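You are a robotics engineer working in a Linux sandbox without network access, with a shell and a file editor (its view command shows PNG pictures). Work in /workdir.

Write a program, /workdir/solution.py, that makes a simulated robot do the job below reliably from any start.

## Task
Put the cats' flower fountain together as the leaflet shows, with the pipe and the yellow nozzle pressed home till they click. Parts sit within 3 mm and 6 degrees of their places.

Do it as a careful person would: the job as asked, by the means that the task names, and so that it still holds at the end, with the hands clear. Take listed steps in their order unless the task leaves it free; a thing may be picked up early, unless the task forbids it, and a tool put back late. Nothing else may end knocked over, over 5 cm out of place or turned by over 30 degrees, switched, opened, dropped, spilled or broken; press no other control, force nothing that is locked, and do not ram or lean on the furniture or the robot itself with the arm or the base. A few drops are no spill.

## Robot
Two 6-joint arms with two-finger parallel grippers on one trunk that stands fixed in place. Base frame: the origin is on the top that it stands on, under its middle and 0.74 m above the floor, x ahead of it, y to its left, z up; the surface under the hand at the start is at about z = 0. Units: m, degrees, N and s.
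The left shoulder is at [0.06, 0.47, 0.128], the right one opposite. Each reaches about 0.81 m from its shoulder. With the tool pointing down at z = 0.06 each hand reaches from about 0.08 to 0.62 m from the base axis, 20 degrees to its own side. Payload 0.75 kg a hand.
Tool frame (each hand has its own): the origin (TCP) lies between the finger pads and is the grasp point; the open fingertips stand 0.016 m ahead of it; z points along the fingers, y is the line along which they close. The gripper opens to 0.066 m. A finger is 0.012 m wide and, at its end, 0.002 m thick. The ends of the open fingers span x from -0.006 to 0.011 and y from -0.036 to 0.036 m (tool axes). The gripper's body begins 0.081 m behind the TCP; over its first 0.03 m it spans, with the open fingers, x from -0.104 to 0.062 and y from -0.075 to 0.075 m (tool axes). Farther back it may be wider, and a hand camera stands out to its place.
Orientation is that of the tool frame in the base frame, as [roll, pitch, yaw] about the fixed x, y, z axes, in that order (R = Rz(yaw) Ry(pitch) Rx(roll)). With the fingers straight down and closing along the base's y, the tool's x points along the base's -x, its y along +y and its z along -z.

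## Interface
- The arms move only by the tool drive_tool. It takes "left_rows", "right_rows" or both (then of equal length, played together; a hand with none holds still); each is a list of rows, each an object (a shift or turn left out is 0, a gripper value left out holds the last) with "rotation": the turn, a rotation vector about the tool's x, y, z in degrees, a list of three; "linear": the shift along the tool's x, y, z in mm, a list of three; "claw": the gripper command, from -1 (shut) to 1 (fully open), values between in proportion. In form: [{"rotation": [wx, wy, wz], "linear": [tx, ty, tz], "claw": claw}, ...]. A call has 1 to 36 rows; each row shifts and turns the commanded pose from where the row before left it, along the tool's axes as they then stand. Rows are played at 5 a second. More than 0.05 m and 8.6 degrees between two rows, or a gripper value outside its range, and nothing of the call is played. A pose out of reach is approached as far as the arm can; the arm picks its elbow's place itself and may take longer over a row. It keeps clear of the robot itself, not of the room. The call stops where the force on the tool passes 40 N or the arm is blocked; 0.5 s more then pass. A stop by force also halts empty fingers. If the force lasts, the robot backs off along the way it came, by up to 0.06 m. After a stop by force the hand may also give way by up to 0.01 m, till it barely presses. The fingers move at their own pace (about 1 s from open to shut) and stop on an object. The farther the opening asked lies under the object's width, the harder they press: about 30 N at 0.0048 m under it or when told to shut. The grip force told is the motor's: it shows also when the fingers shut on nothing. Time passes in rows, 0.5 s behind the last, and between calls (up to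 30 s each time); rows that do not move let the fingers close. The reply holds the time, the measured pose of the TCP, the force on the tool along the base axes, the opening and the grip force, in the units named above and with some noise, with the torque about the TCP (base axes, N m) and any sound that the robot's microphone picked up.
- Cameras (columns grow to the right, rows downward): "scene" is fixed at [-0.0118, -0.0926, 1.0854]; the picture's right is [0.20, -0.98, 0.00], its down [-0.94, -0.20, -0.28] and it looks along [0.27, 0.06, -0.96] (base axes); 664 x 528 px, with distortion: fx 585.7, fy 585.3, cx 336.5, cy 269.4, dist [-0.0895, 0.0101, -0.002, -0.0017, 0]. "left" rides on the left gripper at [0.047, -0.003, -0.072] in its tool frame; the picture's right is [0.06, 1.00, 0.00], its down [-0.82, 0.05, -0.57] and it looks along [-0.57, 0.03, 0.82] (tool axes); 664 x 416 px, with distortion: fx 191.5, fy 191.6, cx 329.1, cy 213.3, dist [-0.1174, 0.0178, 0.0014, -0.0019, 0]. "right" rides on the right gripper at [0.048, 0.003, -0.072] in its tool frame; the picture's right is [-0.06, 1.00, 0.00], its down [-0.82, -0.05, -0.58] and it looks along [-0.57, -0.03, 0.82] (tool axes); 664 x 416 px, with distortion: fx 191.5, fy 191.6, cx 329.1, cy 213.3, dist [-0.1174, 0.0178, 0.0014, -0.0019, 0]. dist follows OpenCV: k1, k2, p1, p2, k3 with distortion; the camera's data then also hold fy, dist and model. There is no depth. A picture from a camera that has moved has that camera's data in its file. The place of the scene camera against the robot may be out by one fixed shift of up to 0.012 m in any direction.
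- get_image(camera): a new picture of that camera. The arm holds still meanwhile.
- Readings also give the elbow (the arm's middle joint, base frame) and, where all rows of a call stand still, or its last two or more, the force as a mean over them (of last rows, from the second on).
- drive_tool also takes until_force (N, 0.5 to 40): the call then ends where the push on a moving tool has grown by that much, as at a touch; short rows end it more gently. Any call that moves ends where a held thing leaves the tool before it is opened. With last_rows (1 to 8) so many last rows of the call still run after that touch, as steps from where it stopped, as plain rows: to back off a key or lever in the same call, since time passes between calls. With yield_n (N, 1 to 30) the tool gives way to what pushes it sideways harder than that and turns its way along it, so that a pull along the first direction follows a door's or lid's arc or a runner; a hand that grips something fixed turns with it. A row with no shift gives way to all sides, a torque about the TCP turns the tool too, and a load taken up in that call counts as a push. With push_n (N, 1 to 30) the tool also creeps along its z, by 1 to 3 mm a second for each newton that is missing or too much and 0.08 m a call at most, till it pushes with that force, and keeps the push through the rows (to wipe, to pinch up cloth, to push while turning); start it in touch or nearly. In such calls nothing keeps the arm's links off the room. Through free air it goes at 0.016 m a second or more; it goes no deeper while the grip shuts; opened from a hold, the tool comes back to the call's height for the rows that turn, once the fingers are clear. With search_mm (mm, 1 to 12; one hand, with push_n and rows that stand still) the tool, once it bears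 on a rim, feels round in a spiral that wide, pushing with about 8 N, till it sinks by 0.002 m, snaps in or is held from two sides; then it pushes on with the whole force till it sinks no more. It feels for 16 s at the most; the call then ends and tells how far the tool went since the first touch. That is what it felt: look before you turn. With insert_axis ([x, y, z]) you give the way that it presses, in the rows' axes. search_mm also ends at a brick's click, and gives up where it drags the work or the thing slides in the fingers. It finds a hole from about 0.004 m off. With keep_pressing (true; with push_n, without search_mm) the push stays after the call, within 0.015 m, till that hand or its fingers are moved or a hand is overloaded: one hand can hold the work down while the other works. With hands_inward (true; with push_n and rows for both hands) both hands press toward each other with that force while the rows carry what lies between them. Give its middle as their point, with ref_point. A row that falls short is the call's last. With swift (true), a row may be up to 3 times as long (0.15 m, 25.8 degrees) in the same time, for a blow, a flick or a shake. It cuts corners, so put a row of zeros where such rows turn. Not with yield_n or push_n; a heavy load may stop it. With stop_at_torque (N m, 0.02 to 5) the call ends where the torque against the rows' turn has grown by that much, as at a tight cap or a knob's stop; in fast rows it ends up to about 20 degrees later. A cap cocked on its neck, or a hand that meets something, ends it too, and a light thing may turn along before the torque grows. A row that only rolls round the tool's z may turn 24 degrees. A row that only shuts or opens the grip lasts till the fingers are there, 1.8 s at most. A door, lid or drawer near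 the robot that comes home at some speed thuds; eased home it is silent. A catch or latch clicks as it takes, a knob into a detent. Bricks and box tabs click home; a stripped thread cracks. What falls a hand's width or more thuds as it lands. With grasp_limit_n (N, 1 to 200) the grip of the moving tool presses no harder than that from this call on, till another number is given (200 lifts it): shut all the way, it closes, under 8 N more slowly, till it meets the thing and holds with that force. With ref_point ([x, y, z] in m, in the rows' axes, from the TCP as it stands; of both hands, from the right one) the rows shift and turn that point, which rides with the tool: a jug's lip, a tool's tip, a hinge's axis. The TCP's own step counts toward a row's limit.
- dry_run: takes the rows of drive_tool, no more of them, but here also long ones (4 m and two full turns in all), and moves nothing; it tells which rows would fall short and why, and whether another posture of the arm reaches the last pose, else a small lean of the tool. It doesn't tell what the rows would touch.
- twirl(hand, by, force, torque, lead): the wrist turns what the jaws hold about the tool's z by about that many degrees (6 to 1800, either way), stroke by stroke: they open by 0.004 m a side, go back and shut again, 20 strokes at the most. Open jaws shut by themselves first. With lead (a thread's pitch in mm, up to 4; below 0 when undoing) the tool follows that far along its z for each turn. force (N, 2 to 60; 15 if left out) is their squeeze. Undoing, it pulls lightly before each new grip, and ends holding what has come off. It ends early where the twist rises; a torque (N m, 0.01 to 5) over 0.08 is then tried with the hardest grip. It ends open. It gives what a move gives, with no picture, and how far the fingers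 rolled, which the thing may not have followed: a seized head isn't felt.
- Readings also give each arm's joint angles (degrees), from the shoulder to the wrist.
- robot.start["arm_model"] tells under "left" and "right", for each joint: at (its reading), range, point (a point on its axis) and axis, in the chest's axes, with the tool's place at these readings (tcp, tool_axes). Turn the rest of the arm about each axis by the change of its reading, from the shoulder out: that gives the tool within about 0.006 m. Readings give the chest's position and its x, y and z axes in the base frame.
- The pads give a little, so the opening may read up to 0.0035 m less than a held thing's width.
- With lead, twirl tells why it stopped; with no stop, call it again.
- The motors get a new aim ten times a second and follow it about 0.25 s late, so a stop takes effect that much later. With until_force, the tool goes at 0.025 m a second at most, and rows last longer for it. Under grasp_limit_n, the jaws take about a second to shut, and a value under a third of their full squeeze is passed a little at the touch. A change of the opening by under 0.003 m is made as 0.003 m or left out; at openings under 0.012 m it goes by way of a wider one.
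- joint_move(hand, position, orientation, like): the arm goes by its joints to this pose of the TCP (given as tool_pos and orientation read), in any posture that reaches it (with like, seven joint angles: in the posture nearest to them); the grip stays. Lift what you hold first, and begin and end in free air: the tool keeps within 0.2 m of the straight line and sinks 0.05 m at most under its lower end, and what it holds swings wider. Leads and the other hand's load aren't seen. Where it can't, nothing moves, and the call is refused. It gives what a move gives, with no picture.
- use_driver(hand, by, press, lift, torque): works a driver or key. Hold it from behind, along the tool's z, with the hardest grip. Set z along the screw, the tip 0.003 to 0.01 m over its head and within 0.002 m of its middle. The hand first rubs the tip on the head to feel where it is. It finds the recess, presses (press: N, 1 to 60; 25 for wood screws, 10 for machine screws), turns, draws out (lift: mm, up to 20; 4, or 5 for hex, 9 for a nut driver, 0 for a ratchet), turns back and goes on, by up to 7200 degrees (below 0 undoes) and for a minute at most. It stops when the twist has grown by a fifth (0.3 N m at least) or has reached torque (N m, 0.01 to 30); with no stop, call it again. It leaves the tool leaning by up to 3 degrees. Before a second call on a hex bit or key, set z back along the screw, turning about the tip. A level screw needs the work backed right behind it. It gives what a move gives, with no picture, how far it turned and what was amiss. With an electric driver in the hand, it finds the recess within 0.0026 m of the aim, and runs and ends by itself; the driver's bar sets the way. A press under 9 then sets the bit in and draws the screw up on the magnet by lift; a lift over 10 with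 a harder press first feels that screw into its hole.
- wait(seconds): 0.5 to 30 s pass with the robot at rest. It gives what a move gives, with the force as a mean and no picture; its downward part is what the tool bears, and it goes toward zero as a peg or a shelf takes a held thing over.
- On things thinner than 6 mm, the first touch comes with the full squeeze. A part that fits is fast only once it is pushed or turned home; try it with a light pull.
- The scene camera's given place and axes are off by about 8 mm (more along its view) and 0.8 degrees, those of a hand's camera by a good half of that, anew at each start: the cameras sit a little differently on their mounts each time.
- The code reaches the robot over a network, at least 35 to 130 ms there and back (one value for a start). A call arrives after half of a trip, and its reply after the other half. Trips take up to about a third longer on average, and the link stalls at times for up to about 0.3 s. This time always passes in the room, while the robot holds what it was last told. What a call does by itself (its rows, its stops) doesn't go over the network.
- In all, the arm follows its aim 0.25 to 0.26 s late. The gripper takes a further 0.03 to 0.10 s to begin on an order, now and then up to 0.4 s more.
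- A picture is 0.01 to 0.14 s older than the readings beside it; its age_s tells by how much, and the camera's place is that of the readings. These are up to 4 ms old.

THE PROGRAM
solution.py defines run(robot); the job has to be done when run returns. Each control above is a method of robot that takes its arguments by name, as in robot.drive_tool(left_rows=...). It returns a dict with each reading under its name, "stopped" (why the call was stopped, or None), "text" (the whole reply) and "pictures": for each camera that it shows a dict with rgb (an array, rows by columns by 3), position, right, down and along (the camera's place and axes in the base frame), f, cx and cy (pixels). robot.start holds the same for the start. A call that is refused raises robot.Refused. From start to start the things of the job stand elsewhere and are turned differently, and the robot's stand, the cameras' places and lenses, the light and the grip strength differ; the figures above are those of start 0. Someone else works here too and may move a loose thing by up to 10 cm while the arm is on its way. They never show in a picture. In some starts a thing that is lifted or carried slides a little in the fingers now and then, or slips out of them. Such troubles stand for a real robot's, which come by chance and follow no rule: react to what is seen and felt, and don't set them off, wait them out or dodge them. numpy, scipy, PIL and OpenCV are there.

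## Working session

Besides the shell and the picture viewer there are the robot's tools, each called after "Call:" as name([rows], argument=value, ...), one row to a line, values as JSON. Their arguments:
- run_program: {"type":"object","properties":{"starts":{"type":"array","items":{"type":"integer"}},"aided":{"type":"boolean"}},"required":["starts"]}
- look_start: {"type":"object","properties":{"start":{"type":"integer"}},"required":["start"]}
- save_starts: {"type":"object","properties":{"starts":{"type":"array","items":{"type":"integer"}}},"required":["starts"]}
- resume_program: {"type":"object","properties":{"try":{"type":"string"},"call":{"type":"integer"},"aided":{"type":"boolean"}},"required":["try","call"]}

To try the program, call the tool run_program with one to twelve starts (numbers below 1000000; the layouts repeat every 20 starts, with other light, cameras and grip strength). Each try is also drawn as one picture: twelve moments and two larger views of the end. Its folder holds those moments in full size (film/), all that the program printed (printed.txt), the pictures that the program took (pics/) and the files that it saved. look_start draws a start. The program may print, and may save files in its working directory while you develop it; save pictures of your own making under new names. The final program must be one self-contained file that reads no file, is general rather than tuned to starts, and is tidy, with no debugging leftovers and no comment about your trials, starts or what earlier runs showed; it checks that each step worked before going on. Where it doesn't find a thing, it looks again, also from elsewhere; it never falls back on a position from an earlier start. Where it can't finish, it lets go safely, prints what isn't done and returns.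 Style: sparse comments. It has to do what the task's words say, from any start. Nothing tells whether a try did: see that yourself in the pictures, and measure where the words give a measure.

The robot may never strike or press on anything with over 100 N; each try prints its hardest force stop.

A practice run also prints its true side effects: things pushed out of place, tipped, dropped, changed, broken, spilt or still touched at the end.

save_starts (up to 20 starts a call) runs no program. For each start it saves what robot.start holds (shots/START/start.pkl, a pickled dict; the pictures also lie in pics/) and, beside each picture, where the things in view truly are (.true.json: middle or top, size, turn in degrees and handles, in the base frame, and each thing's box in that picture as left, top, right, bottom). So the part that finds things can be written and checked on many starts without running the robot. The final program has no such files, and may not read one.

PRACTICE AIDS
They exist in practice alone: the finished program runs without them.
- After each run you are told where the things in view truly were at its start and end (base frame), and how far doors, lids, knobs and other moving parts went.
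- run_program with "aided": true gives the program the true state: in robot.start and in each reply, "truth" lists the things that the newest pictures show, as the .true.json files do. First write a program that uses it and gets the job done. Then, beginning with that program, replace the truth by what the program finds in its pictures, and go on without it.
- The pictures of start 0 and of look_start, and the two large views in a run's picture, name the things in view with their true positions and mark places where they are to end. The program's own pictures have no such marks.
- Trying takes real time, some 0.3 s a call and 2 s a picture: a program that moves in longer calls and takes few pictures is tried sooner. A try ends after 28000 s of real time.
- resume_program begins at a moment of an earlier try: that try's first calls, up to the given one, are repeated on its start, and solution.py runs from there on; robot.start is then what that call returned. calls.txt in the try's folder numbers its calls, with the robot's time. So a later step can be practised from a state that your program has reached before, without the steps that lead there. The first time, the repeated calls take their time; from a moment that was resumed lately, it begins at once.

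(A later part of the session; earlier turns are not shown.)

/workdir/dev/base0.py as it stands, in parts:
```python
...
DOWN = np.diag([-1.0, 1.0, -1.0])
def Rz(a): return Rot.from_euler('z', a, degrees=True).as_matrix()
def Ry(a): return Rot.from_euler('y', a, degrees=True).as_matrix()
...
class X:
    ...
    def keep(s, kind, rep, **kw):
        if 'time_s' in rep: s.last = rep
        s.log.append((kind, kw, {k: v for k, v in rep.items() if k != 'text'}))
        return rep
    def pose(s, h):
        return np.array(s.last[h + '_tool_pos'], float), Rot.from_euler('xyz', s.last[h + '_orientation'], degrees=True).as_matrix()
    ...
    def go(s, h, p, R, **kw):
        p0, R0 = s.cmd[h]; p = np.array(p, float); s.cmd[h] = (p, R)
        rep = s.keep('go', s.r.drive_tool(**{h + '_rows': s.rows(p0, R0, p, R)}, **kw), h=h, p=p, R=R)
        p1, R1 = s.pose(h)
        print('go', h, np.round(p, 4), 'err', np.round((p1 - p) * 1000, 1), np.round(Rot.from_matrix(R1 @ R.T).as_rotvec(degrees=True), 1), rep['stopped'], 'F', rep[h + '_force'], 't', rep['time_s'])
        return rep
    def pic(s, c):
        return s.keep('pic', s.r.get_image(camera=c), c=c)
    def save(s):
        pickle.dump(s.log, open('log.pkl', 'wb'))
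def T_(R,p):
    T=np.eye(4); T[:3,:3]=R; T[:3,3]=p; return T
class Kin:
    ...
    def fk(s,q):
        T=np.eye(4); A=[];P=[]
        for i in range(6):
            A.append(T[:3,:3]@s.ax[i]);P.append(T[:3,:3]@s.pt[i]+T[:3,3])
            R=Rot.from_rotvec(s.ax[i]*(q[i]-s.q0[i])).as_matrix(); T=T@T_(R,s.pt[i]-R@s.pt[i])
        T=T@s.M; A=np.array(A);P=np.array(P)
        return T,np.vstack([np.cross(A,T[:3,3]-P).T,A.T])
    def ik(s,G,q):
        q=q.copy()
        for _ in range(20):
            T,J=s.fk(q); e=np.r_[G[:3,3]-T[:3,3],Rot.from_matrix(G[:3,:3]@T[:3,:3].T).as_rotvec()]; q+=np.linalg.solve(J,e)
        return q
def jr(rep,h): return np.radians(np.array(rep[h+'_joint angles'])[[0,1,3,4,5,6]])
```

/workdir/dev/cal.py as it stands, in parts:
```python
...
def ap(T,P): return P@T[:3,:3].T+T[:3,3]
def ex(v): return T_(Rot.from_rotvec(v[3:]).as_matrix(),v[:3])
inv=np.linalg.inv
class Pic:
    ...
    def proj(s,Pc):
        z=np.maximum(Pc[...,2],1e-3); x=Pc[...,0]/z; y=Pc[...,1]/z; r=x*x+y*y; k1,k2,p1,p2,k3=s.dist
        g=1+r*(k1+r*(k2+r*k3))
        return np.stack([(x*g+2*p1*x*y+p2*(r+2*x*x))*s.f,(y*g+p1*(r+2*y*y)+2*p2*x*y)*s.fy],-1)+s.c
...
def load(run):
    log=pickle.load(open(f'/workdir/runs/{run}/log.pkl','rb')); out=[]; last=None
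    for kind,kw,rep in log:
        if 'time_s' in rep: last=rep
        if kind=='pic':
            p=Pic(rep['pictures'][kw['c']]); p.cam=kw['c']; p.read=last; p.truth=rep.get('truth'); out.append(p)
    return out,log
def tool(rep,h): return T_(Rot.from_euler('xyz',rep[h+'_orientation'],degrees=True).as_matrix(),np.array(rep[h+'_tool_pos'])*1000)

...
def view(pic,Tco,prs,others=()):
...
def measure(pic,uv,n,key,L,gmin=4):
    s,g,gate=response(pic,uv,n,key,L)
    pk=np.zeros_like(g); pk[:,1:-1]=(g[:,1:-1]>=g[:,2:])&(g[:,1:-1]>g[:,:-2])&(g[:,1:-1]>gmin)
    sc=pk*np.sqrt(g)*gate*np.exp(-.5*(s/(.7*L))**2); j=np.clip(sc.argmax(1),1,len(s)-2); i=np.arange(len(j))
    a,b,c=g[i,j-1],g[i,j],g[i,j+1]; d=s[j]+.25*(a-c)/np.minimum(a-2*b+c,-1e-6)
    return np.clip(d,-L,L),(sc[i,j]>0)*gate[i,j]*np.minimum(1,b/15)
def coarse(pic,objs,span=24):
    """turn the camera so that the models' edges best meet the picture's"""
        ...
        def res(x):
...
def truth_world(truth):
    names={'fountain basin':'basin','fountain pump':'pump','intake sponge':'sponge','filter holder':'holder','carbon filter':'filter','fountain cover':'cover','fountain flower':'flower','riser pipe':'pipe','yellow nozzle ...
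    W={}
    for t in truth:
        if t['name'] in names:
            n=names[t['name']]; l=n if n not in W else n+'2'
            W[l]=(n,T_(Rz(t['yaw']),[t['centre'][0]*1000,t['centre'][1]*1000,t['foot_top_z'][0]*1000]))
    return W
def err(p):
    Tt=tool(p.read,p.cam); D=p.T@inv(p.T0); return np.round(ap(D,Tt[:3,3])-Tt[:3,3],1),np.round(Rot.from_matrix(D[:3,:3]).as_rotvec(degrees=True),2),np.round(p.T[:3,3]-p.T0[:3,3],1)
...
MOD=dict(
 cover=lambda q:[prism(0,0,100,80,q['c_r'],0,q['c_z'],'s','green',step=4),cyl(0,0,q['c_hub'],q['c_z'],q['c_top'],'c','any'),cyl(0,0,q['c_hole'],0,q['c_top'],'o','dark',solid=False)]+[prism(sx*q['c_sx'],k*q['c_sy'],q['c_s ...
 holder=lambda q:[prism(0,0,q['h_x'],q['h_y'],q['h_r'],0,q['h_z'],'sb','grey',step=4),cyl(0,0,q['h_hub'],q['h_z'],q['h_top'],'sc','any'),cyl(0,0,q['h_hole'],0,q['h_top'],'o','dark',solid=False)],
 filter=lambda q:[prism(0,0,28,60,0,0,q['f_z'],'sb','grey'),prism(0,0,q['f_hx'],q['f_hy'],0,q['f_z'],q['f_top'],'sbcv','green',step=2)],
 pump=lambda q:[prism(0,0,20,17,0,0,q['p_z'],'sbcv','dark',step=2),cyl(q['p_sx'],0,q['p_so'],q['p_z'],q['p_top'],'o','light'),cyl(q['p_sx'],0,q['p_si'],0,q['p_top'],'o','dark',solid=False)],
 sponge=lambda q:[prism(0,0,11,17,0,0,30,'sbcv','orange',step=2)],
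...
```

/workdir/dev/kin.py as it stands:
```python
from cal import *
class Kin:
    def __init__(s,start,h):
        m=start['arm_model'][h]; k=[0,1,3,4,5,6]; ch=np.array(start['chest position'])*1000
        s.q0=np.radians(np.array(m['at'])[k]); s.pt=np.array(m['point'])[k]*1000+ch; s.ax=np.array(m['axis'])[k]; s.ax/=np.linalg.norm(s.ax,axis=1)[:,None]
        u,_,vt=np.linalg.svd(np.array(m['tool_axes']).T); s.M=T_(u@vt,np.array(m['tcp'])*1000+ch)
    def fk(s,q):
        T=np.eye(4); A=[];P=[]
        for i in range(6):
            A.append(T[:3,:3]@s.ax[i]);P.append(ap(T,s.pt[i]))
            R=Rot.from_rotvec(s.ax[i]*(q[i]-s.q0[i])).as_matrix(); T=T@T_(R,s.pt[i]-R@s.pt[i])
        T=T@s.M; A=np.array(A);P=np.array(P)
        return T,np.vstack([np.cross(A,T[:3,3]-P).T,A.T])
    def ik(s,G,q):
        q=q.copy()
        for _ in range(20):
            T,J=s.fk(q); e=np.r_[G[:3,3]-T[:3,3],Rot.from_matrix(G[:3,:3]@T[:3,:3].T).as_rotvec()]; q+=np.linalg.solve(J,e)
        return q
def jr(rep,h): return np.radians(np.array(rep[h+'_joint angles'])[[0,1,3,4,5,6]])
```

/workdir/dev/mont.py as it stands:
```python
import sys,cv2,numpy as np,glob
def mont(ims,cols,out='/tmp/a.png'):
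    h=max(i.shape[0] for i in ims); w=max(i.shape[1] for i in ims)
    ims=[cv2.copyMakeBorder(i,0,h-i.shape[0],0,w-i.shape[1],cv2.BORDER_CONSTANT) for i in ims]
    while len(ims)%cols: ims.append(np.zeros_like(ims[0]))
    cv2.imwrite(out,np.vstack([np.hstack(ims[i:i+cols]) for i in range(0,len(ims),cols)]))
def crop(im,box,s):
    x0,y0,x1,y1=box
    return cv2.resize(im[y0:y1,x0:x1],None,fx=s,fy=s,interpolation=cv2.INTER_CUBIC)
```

View /tmp/a.png

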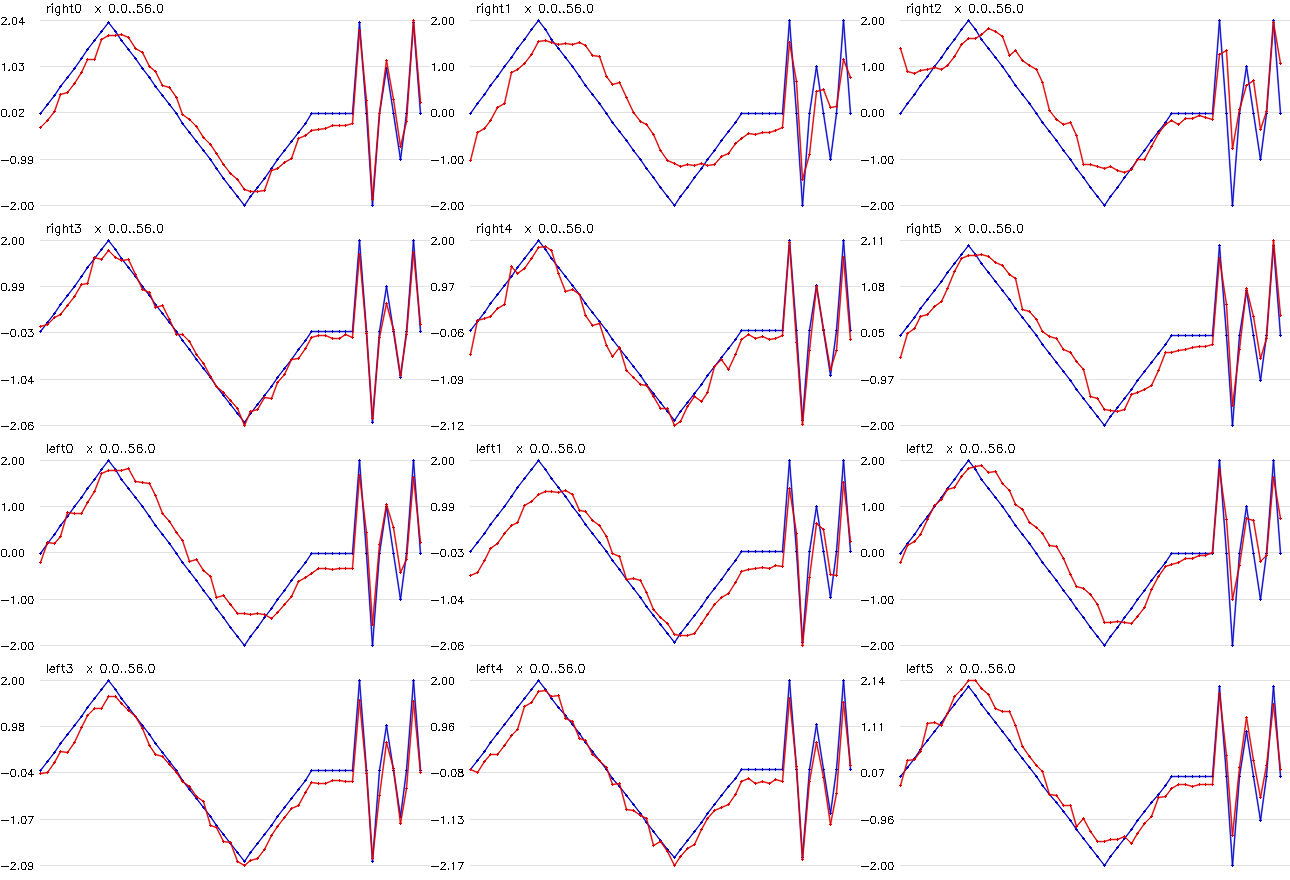

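```bash
cd /workdir/dev && cat > e4.py <<'EOF'
def run(robot):
    x = X(robot); K={h:Kin(robot.start,h) for h in ('left','right')}; rng=np.random.default_rng(0)
    home={'left':[0.3,0.4,0.22],'right':[0.3,-0.4,0.22]}
    def goq(h,q,tag,pad=0,n=None,claw=None,**kw):
        T=K[h].fk(q)[0]; p0,R0=x.cmd[h]; x.cmd[h]=(T[:3,3],T[:3,:3])
        rows=x.rows(p0,R0,T[:3,3],T[:3,:3],**kw)+[{}]*pad
        if claw is not None: rows[0]['claw']=claw
        return x.keep('q',robot.drive_tool(**{h+'_rows':rows}),h=h,q=q,tag=tag)
    def qm(h):
        p,R=x.pose(h); return K[h].ik(T_(R,p),jr(x.last,h))
    D=np.radians([.3,.45,.45,.1,.1,.3]); out=[]
    try:
        for h in home: x.go(h,home[h],DOWN)
        for h,p in (('right',[0.33,-0.05,0.16]),('left',[0.33,0.0,0.16])):
            x.go(h,p,DOWN); c=K[h].ik(T_(DOWN,np.array(p)),jr(x.last,h)); s=np.zeros(6)
            for mode in ('plain','play','pick'):
                E=[]
                for t in range(8):
                    G=T_(DOWN,np.array(p)+rng.uniform(-.01,.01,3)); e=[]
                    for it in range(6):
                        q=qm(h); dq=K[h].ik(G,q)-q
                        if mode=='plain': dc=dq
                        elif mode=='play': dc=np.where(abs(dq)>np.radians(.04),dq+np.sign(dq)*D-s,0)
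                        else:
                            J=K[h].fk(q)[1]; W=np.array([1000,1000,300,60,60,40.]); A=J*W[:,None]; b=A@dq; best=None
                            for m in range(1,64):
                                on=np.array([(m>>j)&1 for j in range(6)],bool); d=np.zeros(6); d[on]=np.linalg.lstsq(A[:,on],b,rcond=None)[0]
                                sig=on*(np.radians(.04)+.25*abs(np.sign(d)*D-s)); cost=((A@d-b)**2).sum()+((A*sig)**2).sum()
                                if best is None or cost<best[0]: best=(cost,np.where(on,d+np.sign(d)*D-s,0))
                            dc=best[1]
                        c=c+dc; goq(h,c,mode,step=.008); s=np.clip(s+dc-(qm(h)-q),-D,D)
                        e.append((x.pose(h)[0]-G[:3,3])*1000)
                    E.append(e)
                E=np.array(E); print(h,mode,'xy rms',np.sqrt((E[...,:2]**2).sum(2).mean(0)).round(2),'z',np.sqrt((E[...,2]**2).mean(0)).round(2))
            x.go(h,home[h],DOWN)
        h='right'; x.go(h,[0.2,-0.1,0.2],DOWN); robot.drive_tool(right_rows=[{'claw':-1}]); x.go(h,[0.2,-0.1,0.04],DOWN)
        for z in list(np.arange(.03,-.035,-.005))+[0,.03]:
            r=x.go(h,[0.2,-0.1,z],DOWN)
            if r['stopped']: break
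        x.go(h,[0.2,-0.1,0.2],DOWN)
    finally:
        x.save()
EOF
cat base0.py e4.py > ../solution.py
```

```text
(no output)
```

Call:
run_program(starts=[0], aided=true)

```text
start 0: the program ran to its end; ended at 282 s after 307 calls; force stops 1, the hardest at 51 N; side effects: none; picture: runs/006_start0/film.png
truly, at the start (base frame, m): fountain basin middle [0.378, -0.045, 0.043], turned 136.0 degrees; fountain pump middle [0.248, 0.338, 0.026], turned -88.0 degrees; intake sponge middle [0.25, 0.271, 0.02], turned -88.0 degrees; filter holder middle [0.392, -0.378, 0.019], turned -96.0 degrees; carbon filter middle [0.268, -0.295, 0.017], turned -6.0 degrees; carbon filter middle [0.253, -0.43, 0.017], turned -6.0 degrees; fountain cover middle [0.383, 0.279, 0.019], turned -88.0 degrees; fountain flower middle [0.26, 0.144, 0.014], turned -88.0 degrees; riser pipe middle [0.252, 0.211, 0.054], turned -88.0 degrees; yellow nozzle middle [0.36, 0.138, 0.014], turned -88.0 degrees; flower fountain tray middle [0.336, 0.249, 0.013], turned -88.0 degrees; flower fountain leaflet middle [0.623, -0.028, 0.133], turned -90.0 degrees; green shorts middle [0.364, 0.562, 0.036], its own corners (two of the hem, then the upper outer ends) [[0.404, 0.61, 0.005], [0.294, 0.591, 0.005], [0.277, 0.613, 0.03], [0.407, 0.653, 0.009]], the middle of its top edge [0.279, 0.57, 0.049], 19% lying open; clothes basket middle [0.355, 0.56, 0.043], turned -90.0 degrees; flower fountain tray middle [0.348, -0.373, 0.008], turned -96.0 degrees
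truly, at the end (base frame, m): fountain basin middle [0.378, -0.045, 0.043], turned 136.0 degrees; fountain pump middle [0.248, 0.338, 0.026], turned -88.0 degrees; intake sponge middle [0.25, 0.271, 0.02], turned -88.0 degrees; filter holder middle [0.392, -0.378, 0.019], turned -96.0 degrees; carbon filter middle [0.268, -0.295, 0.017], turned -6.0 degrees; carbon filter middle [0.253, -0.43, 0.017], turned -6.0 degrees; fountain cover middle [0.383, 0.279, 0.019], turned -88.0 degrees; fountain flower middle [0.26, 0.144, 0.014], turned -88.0 degrees; riser pipe middle [0.252, 0.211, 0.054], turned -88.0 degrees; yellow nozzle middle [0.36, 0.138, 0.014], turned -88.0 degrees; green shorts middle [0.364, 0.562, 0.036], its own corners (two of the hem, then the upper outer ends) [[0.404, 0.61, 0.005], [0.294, 0.591, 0.005], [0.277, 0.613, 0.03], [0.407, 0.653, 0.009]], the middle of its top edge [0.279, 0.57, 0.049], 19% lying open; clothes basket middle [0.355, 0.56, 0.043], turned -90.0 degrees; flower fountain tray middle [0.336, 0.249, 0.013], turned -88.0 degrees; flower fountain tray middle [0.348, -0.373, 0.008], turned -96.0 degrees; flower fountain leaflet middle [0.623, -0.028, 0.133], turned -90.0 degrees
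go left [0.3  0.4  0.22] err [ 0.9 -3.7  0.4] [-0.1 -0.1  0.2] None F [5.0, -2.9, 2.2] t 1.6
go right [ 0.3  -0.4   0.22] err [ 2.   0.  -0.2] [ 1.  -0.2 -0.2] None F [6.0, 2.7, 3.7] t 4.8
go right [ 0.33 -0.05  0.16] err [-0.4 -4.7  1.2] [0.2 0.1 0.2] None F [-7.4, -12.2, -4.1] t 7.8
right plain xy rms [3.74 1.41 1.6  2.24 1.46 1.66] z [4.3  2.68 2.81 2.33 3.58 2.18]
right play xy rms [1.97 1.16 1.15 1.43 1.13 1.09] z [1.91 1.33 0.8  1.03 1.57 1.87]
right pick xy rms [1.39 1.44 0.96 1.16 1.12 1.16] z [3.25 1.67 1.37 1.9  0.66 0.58]
go right [ 0.3  -0.4   0.22] err [-0.3  0.9 -0.8] [ 0.7 -0.1 -0.3] None F [6.7, 2.4, 3.4] t 133.7
go left [0.33 0.   0.16] err [ 2.7  2.6 -1.2] [ 0.6 -0.3 -0.1] None F [-7.9, 15.2, -5.4] t 137.0
left plain xy rms [2.77 2.05 1.56 1.4  1.35 0.87] z [7.23 4.4  3.27 2.98 4.36 3.97]
left play xy rms [1.43 1.39 0.93 1.09 0.94 0.9 ] z [5.02 1.45 2.23 1.27 3.36 1.59]
left pick xy rms [1.4  1.25 0.57 0.72 1.13 1.31] z [5.18 1.91 3.75 2.87 3.09 3.19]
go left [0.3  0.4  0.22] err [ 0.7 -2.4 -0.8] [-0.2 -0.3 -0. ] None F [6.0, -3.6, 2.5] t 266.4
go right [ 0.2 -0.1  0.2] err [-1.1 -3.9 -0.7] [-0.1 -0.2  0.1] None F [-2.3, -8.8, -4.3] t 269.2
go right [ 0.2  -0.1   0.04] err [1.  3.  7.2] [ 0.8 -0.7  0.3] None F [1.6, 1.6, 4.5] t 272.6
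go right [ 0.2  -0.1   0.03] err [0.8 2.8 6.1] [ 0.8 -0.7  0.2] None F [0.9, 1.5, 2.8] t 273.3
go right [ 0.2   -0.1    0.025] err [0.8 3.1 6.9] [ 0.8 -0.7  0.2] None F [0.9, 1.7, 3.5] t 274.1
go right [ 0.2  -0.1   0.02] err [1.3 3.8 6.2] [ 0.8 -0.7  0.2] None F [0.9, 1.6, 3.3] t 274.9
go right [ 0.2   -0.1    0.015] err [1.7 4.6 6.2] [ 0.8 -0.7  0.2] None F [0.5, 1.4, 4.0] t 275.6
go right [ 0.2  -0.1   0.01] err [1.4 5.  7.5] [ 0.8 -0.7  0.2] None F [1.1, 1.9, 8.6] t 276.4
go right [ 0.2   -0.1    0.005] err [ 1.4  5.  12.5] [ 1.  -0.8  0.2] None F [-0.8, -1.4, 19.0] t 277.2
go right [ 0.2 -0.1 -0. ] err [ 1.3  5.  17.5] [ 1.1 -0.8  0.2] None F [-1.7, -3.4, 25.6] t 277.9
go right [ 0.2   -0.1   -0.005] err [ 1.3  5.  22.4] [ 1.2 -0.8  0.2] None F [-3.5, -8.8, 35.2] t 278.7
go right [ 0.2  -0.1  -0.01] err [ 1.   5.4 27.7] [ 1.3 -0.8  0.2] stopped in row 1 (right hand): the force on the tool passed its limit at 51 N (the readings are from after the stop); the commanded pose is now the measured one F [-0.8, 0.0, -0.4] t 279.7
go right [ 0.2 -0.1  0.2] err [-0.5 -2.2 17.8] [-0.1 -0.4 -0.1] None F [0.6, -0.3, -5.1] t 281.8
```

```bash
cd /workdir/dev && python3 -c "
from kin import *
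np.set_printoptions(precision=2,suppress=True,linewidth=200,floatmode='fixed',sign=' ')
pics,log=load('006_start0'); st=log[0][2]
K={h:Kin(st,h) for h in ('left','right')}
for h in ('right',):
    L=[(kw,rep) for kind,kw,rep in log if kind=='q' and kw['h']==h]
    qc=np.degrees([kw['q'] for kw,_ in L]); q=np.degrees([K[h].ik(tool(r,h),jr(r,h)) for _,r in L])
    for i in range(102,126):
        Tc=K[h].fk(np.radians(qc[i]))[0]; Tp=K[h].fk(np.radians(qc[i-1]))[0]
        print(i%6,'dc',qc[i]-qc[i-1],'dq',q[i]-q[i-1],'c-q',qc[i]-q[i],'dC',Tc[:3,3]-Tp[:3,3],'dP',tool(L[i][1],h)[:3,3]-tool(L[i-1][1],h)[:3,3])
"
```

```text
0 dc [ 0.00  1.64  1.60 -0.44 -2.26  0.00] dq [ 0.03  0.64  1.63 -0.55 -2.14 -0.05] c-q [ 0.08  0.58 -0.17  0.05 -0.10  0.18] dC [  2.95   1.87 -22.67] dP [  2.50   0.90 -14.10]
1 dc [ 0.00  0.04  0.00  0.13 -0.54  0.13] dq [-0.00  0.10  0.05  0.14 -0.76 -0.00] c-q [ 0.09  0.52 -0.21  0.04  0.11  0.31] dC [ 0.61  1.87 -0.40] dP [ 0.90  2.40 -1.10]
2 dc [ 0.00  0.00  0.00  0.00  0.17  0.11] dq [-0.01  0.10  0.08  0.01  0.18  0.29] c-q [ 0.10  0.42 -0.29  0.02  0.10  0.13] dC [-0.30 -0.50  0.00] dP [-0.40 -0.80 -1.30]
3 dc [ 0.00  0.00 -0.81  0.00  0.39 -0.62] dq [ 0.06  0.04 -0.45 -0.05  0.50  0.05] c-q [ 0.05  0.38 -0.65  0.07 -0.01 -0.54] dC [ 0.82  1.35  4.25] dP [-0.30  0.10  2.00]
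4 dc [ 0.00  0.00 -0.11 -0.29  0.00 -0.20] dq [-0.02 -0.09 -0.05 -0.26 -0.01 -0.01] c-q [ 0.06  0.47 -0.71  0.04 -0.00 -0.73] dC [ 1.09 -0.19  0.61] dP [ 1.00 -0.40  1.10]
5 dc [ 0.00  0.22 -0.05  0.24  0.00 -0.21] dq [-0.01  0.12 -0.21  0.21 -0.25 -0.61] c-q [ 0.07  0.58 -0.55  0.07  0.25 -0.33] dC [-0.58  0.68 -1.65] dP [ 0.30  1.80  0.10]
0 dc [-1.91 -3.62  3.90  0.84  0.00 -1.46] dq [-1.45 -2.35  3.40  0.76 -0.22 -1.47] c-q [-0.39 -0.70 -0.06  0.14  0.47 -0.32] dC [  3.14 -20.62  11.06] dP [  1.70 -16.00   2.60]
1 dc [ 0.00 -0.49  0.00  0.08  0.00  0.59] dq [-0.08 -0.27  0.19  0.06  0.35  0.02] c-q [-0.31 -0.92 -0.25  0.16  0.12  0.25] dC [-0.40 -0.10  4.21] dP [-0.70 -2.00  1.30]
2 dc [ 0.00 -0.33  0.00  0.21 -0.60  0.30] dq [ 0.02 -0.56 -0.15  0.24 -0.57  0.41] c-q [-0.32 -0.69 -0.10  0.13  0.08  0.14] dC [ 0.43  1.97  2.82] dP [ 0.40  2.40  5.60]
3 dc [ 0.00  0.98  0.00  0.00  0.33  0.00] dq [ 0.03 -0.09  0.35 -0.05  0.18  0.03] c-q [-0.35  0.38 -0.45  0.18  0.23  0.11] dC [-0.29 -0.45 -8.40] dP [-1.10 -1.60 -1.10]
4 dc [ 0.00  0.43 -0.67  0.00  0.00  0.00] dq [-0.01  0.20 -0.23  0.03  0.17  0.09] c-q [-0.34  0.60 -0.89  0.15  0.06  0.02] dC [ 1.45  2.21 -0.15] dP [ 0.20  0.30 -0.50]
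5 dc [ 0.00  0.30 -0.33  0.00  0.00 -0.57] dq [-0.10  0.15 -0.20  0.25 -0.14 -0.10] c-q [-0.24  0.76 -1.01 -0.09  0.20 -0.44] dC [ 0.73  1.12 -0.91] dP [ 0.70  1.10 -0.20]
0 dc [-0.79  1.89 -1.52 -0.47  0.00 -0.82] dq [-0.75  1.89 -1.49 -0.52 -0.14 -0.64] c-q [-0.27  0.77 -1.05 -0.04  0.34 -0.62] dC [10.61  0.60 -8.49] dP [10.70  1.10 -8.50]
1 dc [ 0.00  0.00  0.00  0.49  0.09 -0.31] dq [-0.01  0.13 -0.28 -0.00  0.14 -0.31] c-q [-0.26  0.64 -0.77  0.45  0.29 -0.62] dC [-1.58  0.70  0.01] dP [ 0.40  0.40  0.30]
2 dc [ 0.00  0.00  0.00  0.37  0.29  0.00] dq [ 0.03  0.10 -0.20  0.63  0.41 -0.39] c-q [-0.29  0.54 -0.57  0.19  0.16 -0.23] dC [-1.64 -0.11  0.02] dP [-2.40  0.80  0.20]
3 dc [ 0.00  0.00  0.00 -0.32  0.00  0.62] dq [-0.01  0.07  0.02  0.03  0.05  0.08] c-q [-0.27  0.47 -0.60 -0.16  0.12  0.31] dC [ 0.93 -0.63 -0.01] dP [-0.10 -0.20 -0.70]
4 dc [ 0.00  0.00  0.00 -0.32  0.00  0.31] dq [-0.03  0.05 -0.07 -0.27 -0.29  0.38] c-q [-0.25  0.42 -0.53 -0.20  0.41  0.24] dC [ 0.92 -0.62 -0.01] dP [ 1.70  0.40 -0.10]
5 dc [ 0.00  0.00  0.00  0.00  0.32  0.00] dq [ 0.01 -0.03 -0.01 -0.17  0.29  0.01] c-q [-0.25  0.45 -0.52 -0.04  0.44  0.23] dC [-0.63 -0.93  0.01] dP [-0.10 -1.10  0.30]
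0 dc [ 1.25 -2.21  2.94  0.00 -1.62  0.78] dq [ 0.78 -0.92  2.21 -0.19 -1.18  0.58] c-q [ 0.22 -0.84  0.21  0.15  0.01  0.42] dC [-12.36   0.91   3.72] dP [-7.50 -0.30 -3.60]
1 dc [ 0.00 -0.71  0.36  0.21 -0.24  0.09] dq [-0.02 -0.53  0.22  0.27 -0.11  0.37] c-q [ 0.24 -1.02  0.35  0.09 -0.11  0.15] dC [-1.09 -0.31  4.20] dP [-1.00 -0.10  3.40]
2 dc [ 0.00 -0.11  0.00  0.00  0.00 -0.62] dq [ 0.04 -0.02  0.01  0.00  0.01  0.04] c-q [ 0.20 -1.11  0.34  0.09 -0.12 -0.51] dC [-0.03 -0.05  0.95] dP [-0.30  0.10  0.10]
3 dc [ 0.00 -0.10  0.00 -0.24  0.00 -0.30] dq [ 0.06 -0.31  0.17 -0.23 -0.24 -0.33] c-q [ 0.15 -0.89  0.17  0.08  0.12 -0.47] dC [ 0.66 -0.49  0.83] dP [ 0.30 -0.10  1.80]
4 dc [ 0.00  0.00  0.00  0.00  0.06  0.00] dq [ 0.01 -0.01  0.00 -0.00  0.01  0.01] c-q [ 0.14 -0.88  0.17  0.08  0.17 -0.48] dC [-0.12 -0.18 -0.00] dP [-0.10  0.00  0.10]
5 dc [ 0.00  0.00  0.00  0.00  0.05  0.00] dq [-0.00 -0.13  0.24  0.00 -0.11 -0.00] c-q [ 0.14 -0.75 -0.07  0.08  0.33 -0.48] dC [-0.09 -0.14 -0.00] dP [-0.30 -0.50 -0.10]
```

```bash
cd /workdir/dev && cat > e5.py <<'EOF'
def run(robot):
    x = X(robot); x.quiet=True
    home={'left':[0.3,0.4,0.22],'right':[0.3,-0.4,0.22]}
    T={t['name']:np.array(t['centre']) for t in robot.start['truth']}
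    b=T['fountain basin']
    def look(h,p,yaw=0,pitch=0):
        x.go(h,p,Rz(yaw)@Ry(-pitch)@DOWN); x.pic(h)
    try:
        for h in home: x.go(h,home[h],DOWN)
        x.pic('scene')
        for h,c,sg in (('left',T['fountain cover'],-1),('right',T['filter holder'],1)):
            for yaw in (0,45,90,135,45,-45,-90,0): look(h,[c[0]-.03,c[1],.17],sg*yaw)
            for d in ([.03,0,0],[-.03,0,0],[0,.03,0],[0,-.03,0],[0,0,.04],[0,0,-.03]):
                x.go(h,np.array([c[0]-.03,c[1],.17])+d,DOWN); look(h,[c[0]-.03,c[1],.17])
            for claw in (.3,-.3,-.85,-1,1):
                x.keep('claw',robot.drive_tool(**{h+'_rows':[{'claw':claw},{},{}]})); x.pic(h); print(x.last[h+'_width'])
            for yaw in (0,45,90,135,180,90,0,-45,-90,0): look(h,[b[0],b[1],.17],sg*yaw)
            for d in ([.03,0,0],[-.03,0,0],[0,.03,0],[0,-.03,0],[0,0,.04],[0,0,-.03]):
                x.go(h,np.array([b[0],b[1],.17])+d,DOWN); look(h,[b[0],b[1],.17])
            look(h,[b[0],b[1]-sg*.2,.17],sg*90,25)
            x.go(h,home[h],DOWN)
    finally:
        x.save()
EOF
sed -i "s/^        print('go'/        if not getattr(s,'quiet',0) or rep['stopped'] or np.linalg.norm(p1-p)>.015: print('go'/" base0.py
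cat base0.py e5.py > ../solution.py
```

```text
(no output)
```

Call:
run_program(starts=[1,10], aided=true)

```text
start 1: the program ran to its end; ended at 170 s after 173 calls; force stops 0; side effects: none; picture: runs/007_start1/film.png
truly, at the start (base frame, m): fountain basin middle [0.28, -0.03, 0.043], turned -154.0 degrees; fountain pump middle [0.259, 0.357, 0.026], turned -90.0 degrees; intake sponge middle [0.259, 0.29, 0.02], turned -90.0 degrees; filter holder middle [0.391, -0.375, 0.019], turned -83.0 degrees; carbon filter middle [0.25, -0.325, 0.017], turned 7.0 degrees; carbon filter middle [0.268, -0.46, 0.017], turned 7.0 degrees; fountain cover middle [0.392, 0.292, 0.019], turned -90.0 degrees; fountain flower middle [0.263, 0.162, 0.014], turned -90.0 degrees; riser pipe middle [0.258, 0.23, 0.054], turned -90.0 degrees; yellow nozzle middle [0.363, 0.152, 0.014], turned -90.0 degrees; flower fountain tray middle [0.344, 0.264, 0.013], turned -90.0 degrees; flower fountain leaflet middle [0.614, 0.025, 0.133], turned -93.0 degrees; green shorts middle [0.364, 0.562, 0.036], its own corners (two of the hem, then the upper outer ends) [[0.404, 0.61, 0.005], [0.294, 0.591, 0.005], [0.277, 0.613, 0.03], [0.407, 0.653, 0.009]], the middle of its top edge [0.279, 0.57, 0.049], 19% lying open; clothes basket middle [0.355, 0.56, 0.043], turned -90.0 degrees; flower fountain tray middle [0.346, -0.381, 0.008], turned -83.0 degrees
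truly, at the end (base frame, m): fountain basin middle [0.28, -0.03, 0.043], turned -154.0 degrees; fountain pump middle [0.259, 0.357, 0.026], turned -90.0 degrees; intake sponge middle [0.259, 0.29, 0.02], turned -90.0 degrees; filter holder middle [0.391, -0.375, 0.019], turned -83.0 degrees; carbon filter middle [0.25, -0.325, 0.017], turned 7.0 degrees; carbon filter middle [0.268, -0.46, 0.017], turned 7.0 degrees; fountain cover middle [0.392, 0.292, 0.019], turned -90.0 degrees; fountain flower middle [0.263, 0.162, 0.014], turned -90.0 degrees; riser pipe middle [0.258, 0.23, 0.054], turned -90.0 degrees; yellow nozzle middle [0.363, 0.152, 0.014], turned -90.0 degrees; flower fountain tray middle [0.346, -0.381, 0.008], turned -83.0 degrees; green shorts middle [0.364, 0.562, 0.036], its own corners (two of the hem, then the upper outer ends) [[0.404, 0.61, 0.005], [0.294, 0.591, 0.005], [0.277, 0.613, 0.03], [0.407, 0.653, 0.009]], the middle of its top edge [0.279, 0.57, 0.049], 19% lying open; clothes basket middle [0.355, 0.56, 0.043], turned -90.0 degrees; flower fountain tray middle [0.344, 0.264, 0.013], turned -90.0 degrees
0.043
0.023
0.004
0.0
0.0655
go left [ 0.25 -0.03  0.17] err [ -6.    0.7 -14.5] [ 1.6 -0.1 -0.1] None F [7.8, -19.0, 3.2] t 72.0
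go left [ 0.28 -0.06  0.17] err [-5.4 17.9 -3. ] [ 0.6 -0.4  0. ] None F [-1.9, 6.3, 1.5] t 75.7
go left [ 0.28 -0.03  0.17] err [ -8.9  12.6 -11.3] [ 1.1 -0.3  0. ] None F [6.7, -17.3, 3.7] t 76.7
go left [ 0.28 -0.03  0.21] err [-11.   17.9  -3.7] [ 0.6 -0.4  0. ] None F [-7.5, 15.8, -6.0] t 77.8
go left [ 0.28 -0.03  0.17] err [-10.   15.6 -13.8] [ 1.6 -0.1 -0.2] None F [7.1, -17.6, 3.2] t 78.8
go left [ 0.28 -0.03  0.14] err [-10.4  15.6 -14.2] [ 1.7 -0.  -0.3] None F [6.2, -17.1, 1.0] t 79.8
go left [ 0.28 -0.03  0.17] err [ -9.9  17.1 -10.5] [ 1.3 -0.2 -0.1] None F [-3.9, 7.5, -3.8] t 80.6
go left [0.28 0.17 0.17] err [-6.8 16.5 -3.2] [ 0.3 -0.5  0. ] None F [4.3, -6.4, 0.1] t 83.9
go left [0.3  0.4  0.22] err [-10.6  16.9  -3.8] [-0.6 -0.2 -0.8] None F [-5.1, 1.2, -4.1] t 87.3
0.043
0.023
0.004
0.0
0.0661

start 10: the program ran to its end; ended at 171 s after 173 calls; force stops 0; side effects: none; picture: runs/007_start10/film.png
truly, at the start (base frame, m): fountain basin middle [0.304, -0.022, 0.043], turned 84.0 degrees; fountain pump middle [0.27, 0.357, 0.026], turned -90.0 degrees; intake sponge middle [0.27, 0.29, 0.02], turned -90.0 degrees; filter holder middle [0.402, -0.316, 0.019], turned -86.0 degrees; carbon filter middle [0.265, -0.257, 0.017], turned 4.0 degrees; carbon filter middle [0.274, -0.392, 0.017], turned 4.0 degrees; fountain cover middle [0.403, 0.293, 0.019], turned -90.0 degrees; fountain flower middle [0.275, 0.163, 0.014], turned -90.0 degrees; riser pipe middle [0.27, 0.23, 0.054], turned -90.0 degrees; yellow nozzle middle [0.375, 0.153, 0.014], turned -90.0 degrees; flower fountain tray middle [0.355, 0.265, 0.013], turned -90.0 degrees; flower fountain leaflet middle [0.625, -0.04, 0.133], turned -90.0 degrees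; flower fountain tray middle [0.357, -0.319, 0.008], turned -86.0 degrees; green shorts middle [0.365, 0.562, 0.036], its own corners (two of the hem, then the upper outer ends) [[0.404, 0.61, 0.005], [0.294, 0.59, 0.005], [0.277, 0.613, 0.03], [0.407, 0.653, 0.009]], the middle of its top edge [0.279, 0.57, 0.049], 19% lying open; clothes basket middle [0.355, 0.56, 0.043], turned -90.0 degrees
truly, at the end (base frame, m): fountain basin middle [0.304, -0.022, 0.043], turned 84.0 degrees; fountain pump middle [0.27, 0.357, 0.026], turned -90.0 degrees; intake sponge middle [0.27, 0.29, 0.02], turned -90.0 degrees; filter holder middle [0.402, -0.316, 0.019], turned -86.0 degrees; carbon filter middle [0.265, -0.257, 0.017], turned 4.0 degrees; carbon filter middle [0.274, -0.392, 0.017], turned 4.0 degrees; fountain cover middle [0.403, 0.293, 0.019], turned -90.0 degrees; fountain flower middle [0.275, 0.163, 0.014], turned -90.0 degrees; riser pipe middle [0.27, 0.23, 0.054], turned -90.0 degrees; yellow nozzle middle [0.375, 0.153, 0.014], turned -90.0 degrees; flower fountain tray middle [0.357, -0.319, 0.008], turned -86.0 degrees; green shorts middle [0.365, 0.562, 0.036], its own corners (two of the hem, then the upper outer ends) [[0.404, 0.61, 0.005], [0.294, 0.59, 0.005], [0.277, 0.613, 0.03], [0.407, 0.653, 0.009]], the middle of its top edge [0.279, 0.57, 0.049], 19% lying open; clothes basket middle [0.355, 0.56, 0.043], turned -90.0 degrees; flower fountain tray middle [0.355, 0.265, 0.013], turned -90.0 degrees
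0.043
0.023
0.0039
0.0
0.066
go left [ 0.334 -0.022  0.17 ] err [-17.6   1.5  -3.9] [0.9 0.  0.3] None F [-6.2, 9.9, -1.5] t 71.2
go left [ 0.304 -0.022  0.17 ] err [-16.   -1.5 -12.3] [ 1.3  0.2 -0.2] None F [9.3, -19.7, 4.9] t 72.1
go left [ 0.274 -0.022  0.17 ] err [-16.6  -1.7 -12.3] [ 1.4  0.1 -0.4] None F [7.6, -17.6, 3.8] t 73.0
go left [ 0.304 -0.022  0.17 ] err [-17.4   2.4  -2.1] [ 0.8 -0.1  0.3] None F [-6.9, 17.1, -4.9] t 73.9
go left [0.304 0.008 0.17 ] err [-17.1  -2.  -10.6] [ 1.3  0.2 -0. ] None F [5.9, -15.8, 2.7] t 74.8
go left [ 0.304 -0.022  0.17 ] err [-14.5   4.4  -3.2] [ 0.8 -0.1 -0.1] None F [-6.6, 16.1, -6.3] t 75.6
go left [ 0.304 -0.052  0.17 ] err [-13.8  17.9  -5.6] [ 1.   0.1 -0.1] None F [-2.7, 8.4, -0.6] t 76.7
go left [ 0.304 -0.022  0.17 ] err [-15.9  12.2 -10.2] [ 1.1  0.1 -0. ] None F [8.1, -19.2, 4.6] t 77.9
go left [ 0.304 -0.022  0.21 ] err [-17.8  16.6  -1.7] [ 0.7 -0.1  0.1] None F [-7.1, 16.6, -7.5] t 79.2
go left [ 0.304 -0.022  0.17 ] err [-16.7  13.8 -13.8] [ 1.5  0.3 -0.1] None F [8.9, -19.5, 2.9] t 80.2
go left [ 0.304 -0.022  0.14 ] err [-17.8  15.3 -13.3] [ 1.6  0.3 -0.2] None F [8.3, -18.3, 2.6] t 81.2
go left [ 0.304 -0.022  0.17 ] err [-18.2  16.9  -9.9] [ 1.2  0.1 -0.1] None F [-4.7, 8.9, -4.3] t 82.0
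go left [0.304 0.178 0.17 ] err [-16.3  14.3  -2.8] [ 0.3 -0.1  0.3] None F [5.6, -5.8, 1.8] t 85.3
go left [0.3  0.4  0.22] err [-20.4  15.6  -7. ] [-0.6  0.7 -0.6] None F [-1.8, 0.9, -4.2] t 88.7
0.043
0.023
0.0039
0.0
0.066
```

```bash
cd /workdir/dev && cat >> cal.py <<'EOF'
def jac(pic,Pc,n):
    g=np.stack([((pic.proj(Pc+.01*e)-pic.proj(Pc-.01*e))*n).sum(1)/.02 for e in np.eye(3)],1); return g
def bundle(pics,W,par,Ls=(6,4,3,2,2),osig=(.3,.005),move=True):
    labs=sorted(W); W0={l:W[l][1].copy() for l in labs}; M={l:MOD[W[l][0]](par) for l in labs}; nc=len(pics); N=6*nc+3*len(labs)
    for L in Ls:
        obs=[]
        for i,p in enumerate(pics):
            for j,l in enumerate(labs):
                if l not in p.objs: continue
                P,uv,n,key,ok,eye=view(p,inv(p.T)@W[l][1],M[l],[(inv(p.T)@W[o][1],M[o]) for o in p.objs if o!=l and o in('basin','pipe','pump')])
                if ok.sum()<5: continue
                d,w=measure(p,uv[ok],n[ok],key[ok],L); obs.append((i,j,P[ok],uv[ok]+d[:,None]*n[ok],n[ok],w))
        for it in range(3):
            H=np.zeros((N,N)); b=np.zeros(N)
            for p in pics: p.res=[]
            for i,j,P,u,n,w in obs:
                p=pics[i]; Tco=inv(p.T)@W[labs[j]][1]; Pc=ap(Tco,P); r=((p.proj(Pc)-u)*n).sum(1); g=jac(p,Pc,n); go=g@Tco[:3,:3]
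                J=np.column_stack([-g,-np.cross(Pc,g),go[:,:2],np.cross(P,go)[:,2]]); ww=w**2/(1+(r/max(.3,L/6))**2)/.25; ix=np.r_[6*i:6*i+6,6*nc+3*j:6*nc+3*j+3]
                H[np.ix_(ix,ix)]+=J.T@(J*ww[:,None]); b[ix]-=J.T@(ww*r); p.res.append(abs(r[w>.3]))
            for i,p in enumerate(pics):
                D=inv(p.T0)@p.T; s=np.r_[[8]*3,[.1]*3]; ix=np.arange(6*i,6*i+6); H[ix,ix]+=1/s**2; b[ix]-=np.r_[D[:3,3],Rot.from_matrix(D[:3,:3]).as_rotvec()]/s**2
            for j,l in enumerate(labs):
                D=inv(W0[l])@W[l][1]; s=np.array([osig[0],osig[0],osig[1]])*(1 if move else 1e-3); ix=6*nc+3*j+np.arange(3); H[ix,ix]+=1/s**2; b[ix]-=np.r_[D[:2,3],np.arctan2(D[1,0],D[0,0])]/s**2
            x=np.linalg.solve(H,b)
            for i,p in enumerate(pics): p.T=p.T@ex(x[6*i:6*i+6]); p.H=H[6*i:6*i+6,6*i:6*i+6].copy()
            for j,l in enumerate(labs): v=x[6*nc+3*j:][:3]; W[l]=(W[l][0],W[l][1]@ex(np.array([v[0],v[1],0,0,0,v[2]])))
    for p in pics: r=np.concatenate(p.res); p.q=((r<.5).mean(),len(r))
EOF
cat > c4.py <<'EOF'
from kin import *
import sys,warnings; warnings.simplefilter('ignore')
np.set_printoptions(precision=2,suppress=True,linewidth=200,floatmode='fixed',sign=' ')
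run=sys.argv[1]
pics,log=load(run); W=truth_world(log[0][2]['truth']); par=pickle.load(open('par2.pkl','rb')); st=log[0][2]
S=[p for p in pics if p.cam!='scene' and p.read[p.cam+'_width']>.06]
prev={}
for p in S:
    p.objs=list(W); Tt=tool(p.read,p.cam)
    if p.cam in prev:
        D=prev[p.cam]; p.T=T_(None,Tt[:3,3])@D@T_(None,-Tt[:3,3])@p.T0
    coarse(p,[(W[l][1],MOD[W[l][0]](par)) for l in p.objs])
    bundle([p],W,par,(10,6,4),move=False); D=p.T@inv(p.T0); prev[p.cam]=T_(None,-Tt[:3,3])@D@T_(None,Tt[:3,3])
bundle(S,W,par,(4,3,2,2))
K={h:Kin(st,h) for h in ('left','right')}
out=[(p.cam,K[p.cam].ik(tool(p.read,p.cam),jr(p.read,p.cam)),tool(p.read,p.cam),p.T0,p.T,p.H,p.q) for p in S]
pickle.dump((st['arm_model'],st['chest position'],out),open(f'cams_{run}.pkl','wb'))
if len(sys.argv)>2:
  for p in S:
    if p.cam=='left': Tt=tool(p.read,p.cam); print(p.cam[0],Tt[:3,3].round().astype(int),int(round(p.read[p.cam+'_orientation'][2]%360-180)),*err(p)[:2],'%.2f %d'%p.q)
EOF
(python3 c4.py 007_start1 v & python3 c4.py 007_start10; wait)
```

```text
l [ 359  294  170] 0 [ 1.70  6.90 -2.90] [ 2.61 -0.41 -1.74] 0.86 677
l [ 361  294  170] -44 [ 4.90  5.60 -3.00] [ 2.62 -0.70 -1.76] 0.88 713
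l [ 362  294  170] -90 [ 5.30  2.40 -3.20] [ 2.49 -1.20 -1.60] 0.68 1438
l [ 362  293  170] -134 [ 4.70  0.50 -3.50] [ 1.78 -1.00 -1.67] 0.88 786
l [ 362  292  170] -46 [ 5.00  5.70 -3.10] [ 2.58 -0.71 -1.76] 0.87 704
l [ 362  292  170] 45 [-0.10  5.50 -3.10] [ 2.41  0.06 -1.69] 0.86 692
l [ 362  293  170] 90 [-2.10  3.30 -3.30] [ 1.92 -0.12 -1.72] 0.88 582
l [ 362  292  170] 0 [ 2.50  6.80 -3.20] [ 2.61 -0.26 -1.70] 0.84 654
l [ 364  292  168] 0 [ 2.00  6.80 -2.90] [ 2.58 -0.44 -1.77] 0.88 621
l [ 359  292  170] 0 [ 2.50  6.90 -3.20] [ 2.59 -0.26 -1.74] 0.84 663
l [ 360  294  170] 0 [ 2.30  6.70 -3.30] [ 2.68 -0.20 -1.76] 0.88 645
l [ 364  291  168] 0 [ 1.60  6.70 -3.00] [ 2.57 -0.51 -1.76] 0.85 628
l [ 363  292  175] 0 [ 1.90  6.90 -2.90] [ 2.63 -0.39 -1.70] 0.88 635
l [ 361  293  162] 0 [ 2.60  6.70 -3.40] [ 2.60 -0.16 -1.82] 0.83 648
l [ 362  293  166] 0 [ 2.40  6.80 -3.30] [ 2.59 -0.27 -1.77] 0.85 653
l [282 -29 167] 0 [ 2.60  4.40 -5.50] [ 2.23 -1.26 -0.85] 0.79 905
l [283 -30 162] -44 [ 4.80  3.50 -5.20] [ 2.18 -1.76 -0.79] 0.84 495
l [282 -29 167] -89 [ 6.00  0.40 -5.80] [ 2.02 -2.15 -0.63] 0.73 1029
l [283 -30 164] -134 [ 4.50 -2.00 -5.80] [ 1.57 -2.27 -0.78] 0.84 316
l [282 -30 168] -180 [ 2.00 -3.30 -6.00] [ 1.28 -1.94 -0.81] 0.78 1034
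l [283 -30 165] -90 [ 6.00  0.60 -5.60] [ 1.95 -2.06 -0.67] 0.75 1036
l [283 -30 158] 0 [ 2.50  4.50 -5.70] [ 2.25 -1.30 -0.87] 0.78 804
l [283 -31 156] 45 [-0.60  3.30 -5.60] [ 1.88 -1.24 -0.84] 0.79 472
l [282 -31 159] 89 [-1.60  0.70 -5.90] [ 1.52 -1.07 -0.72] 0.75 755
l [282 -30 163] 0 [ 2.50  4.20 -5.40] [ 2.21 -1.31 -0.82] 0.79 865
l [274 -31 158] 0 [ 2.70  4.10 -4.60] [ 2.08 -1.36 -0.92] 0.76 842
l [272 -27 167] 0 [ 2.80  4.40 -5.40] [ 2.23 -1.32 -0.94] 0.77 927
l [273 -26 167] 0 [ 2.70  4.30 -5.60] [ 2.23 -1.36 -0.93] 0.77 921
l [271 -17 159] 0 [ 3.30  4.40 -4.70] [ 2.05 -1.27 -1.10] 0.79 833
l [270 -14 156] 0 [ 3.20  4.70 -5.30] [ 2.18 -1.26 -1.13] 0.79 807
l [270 -13 160] 0 [ 3.30  4.80 -5.50] [ 2.19 -1.25 -1.10] 0.79 845
l [ 273  186  167] -90 [ 3.60  0.30 -6.70] [ 2.28 -1.97 -1.53] 0.59 1108
```

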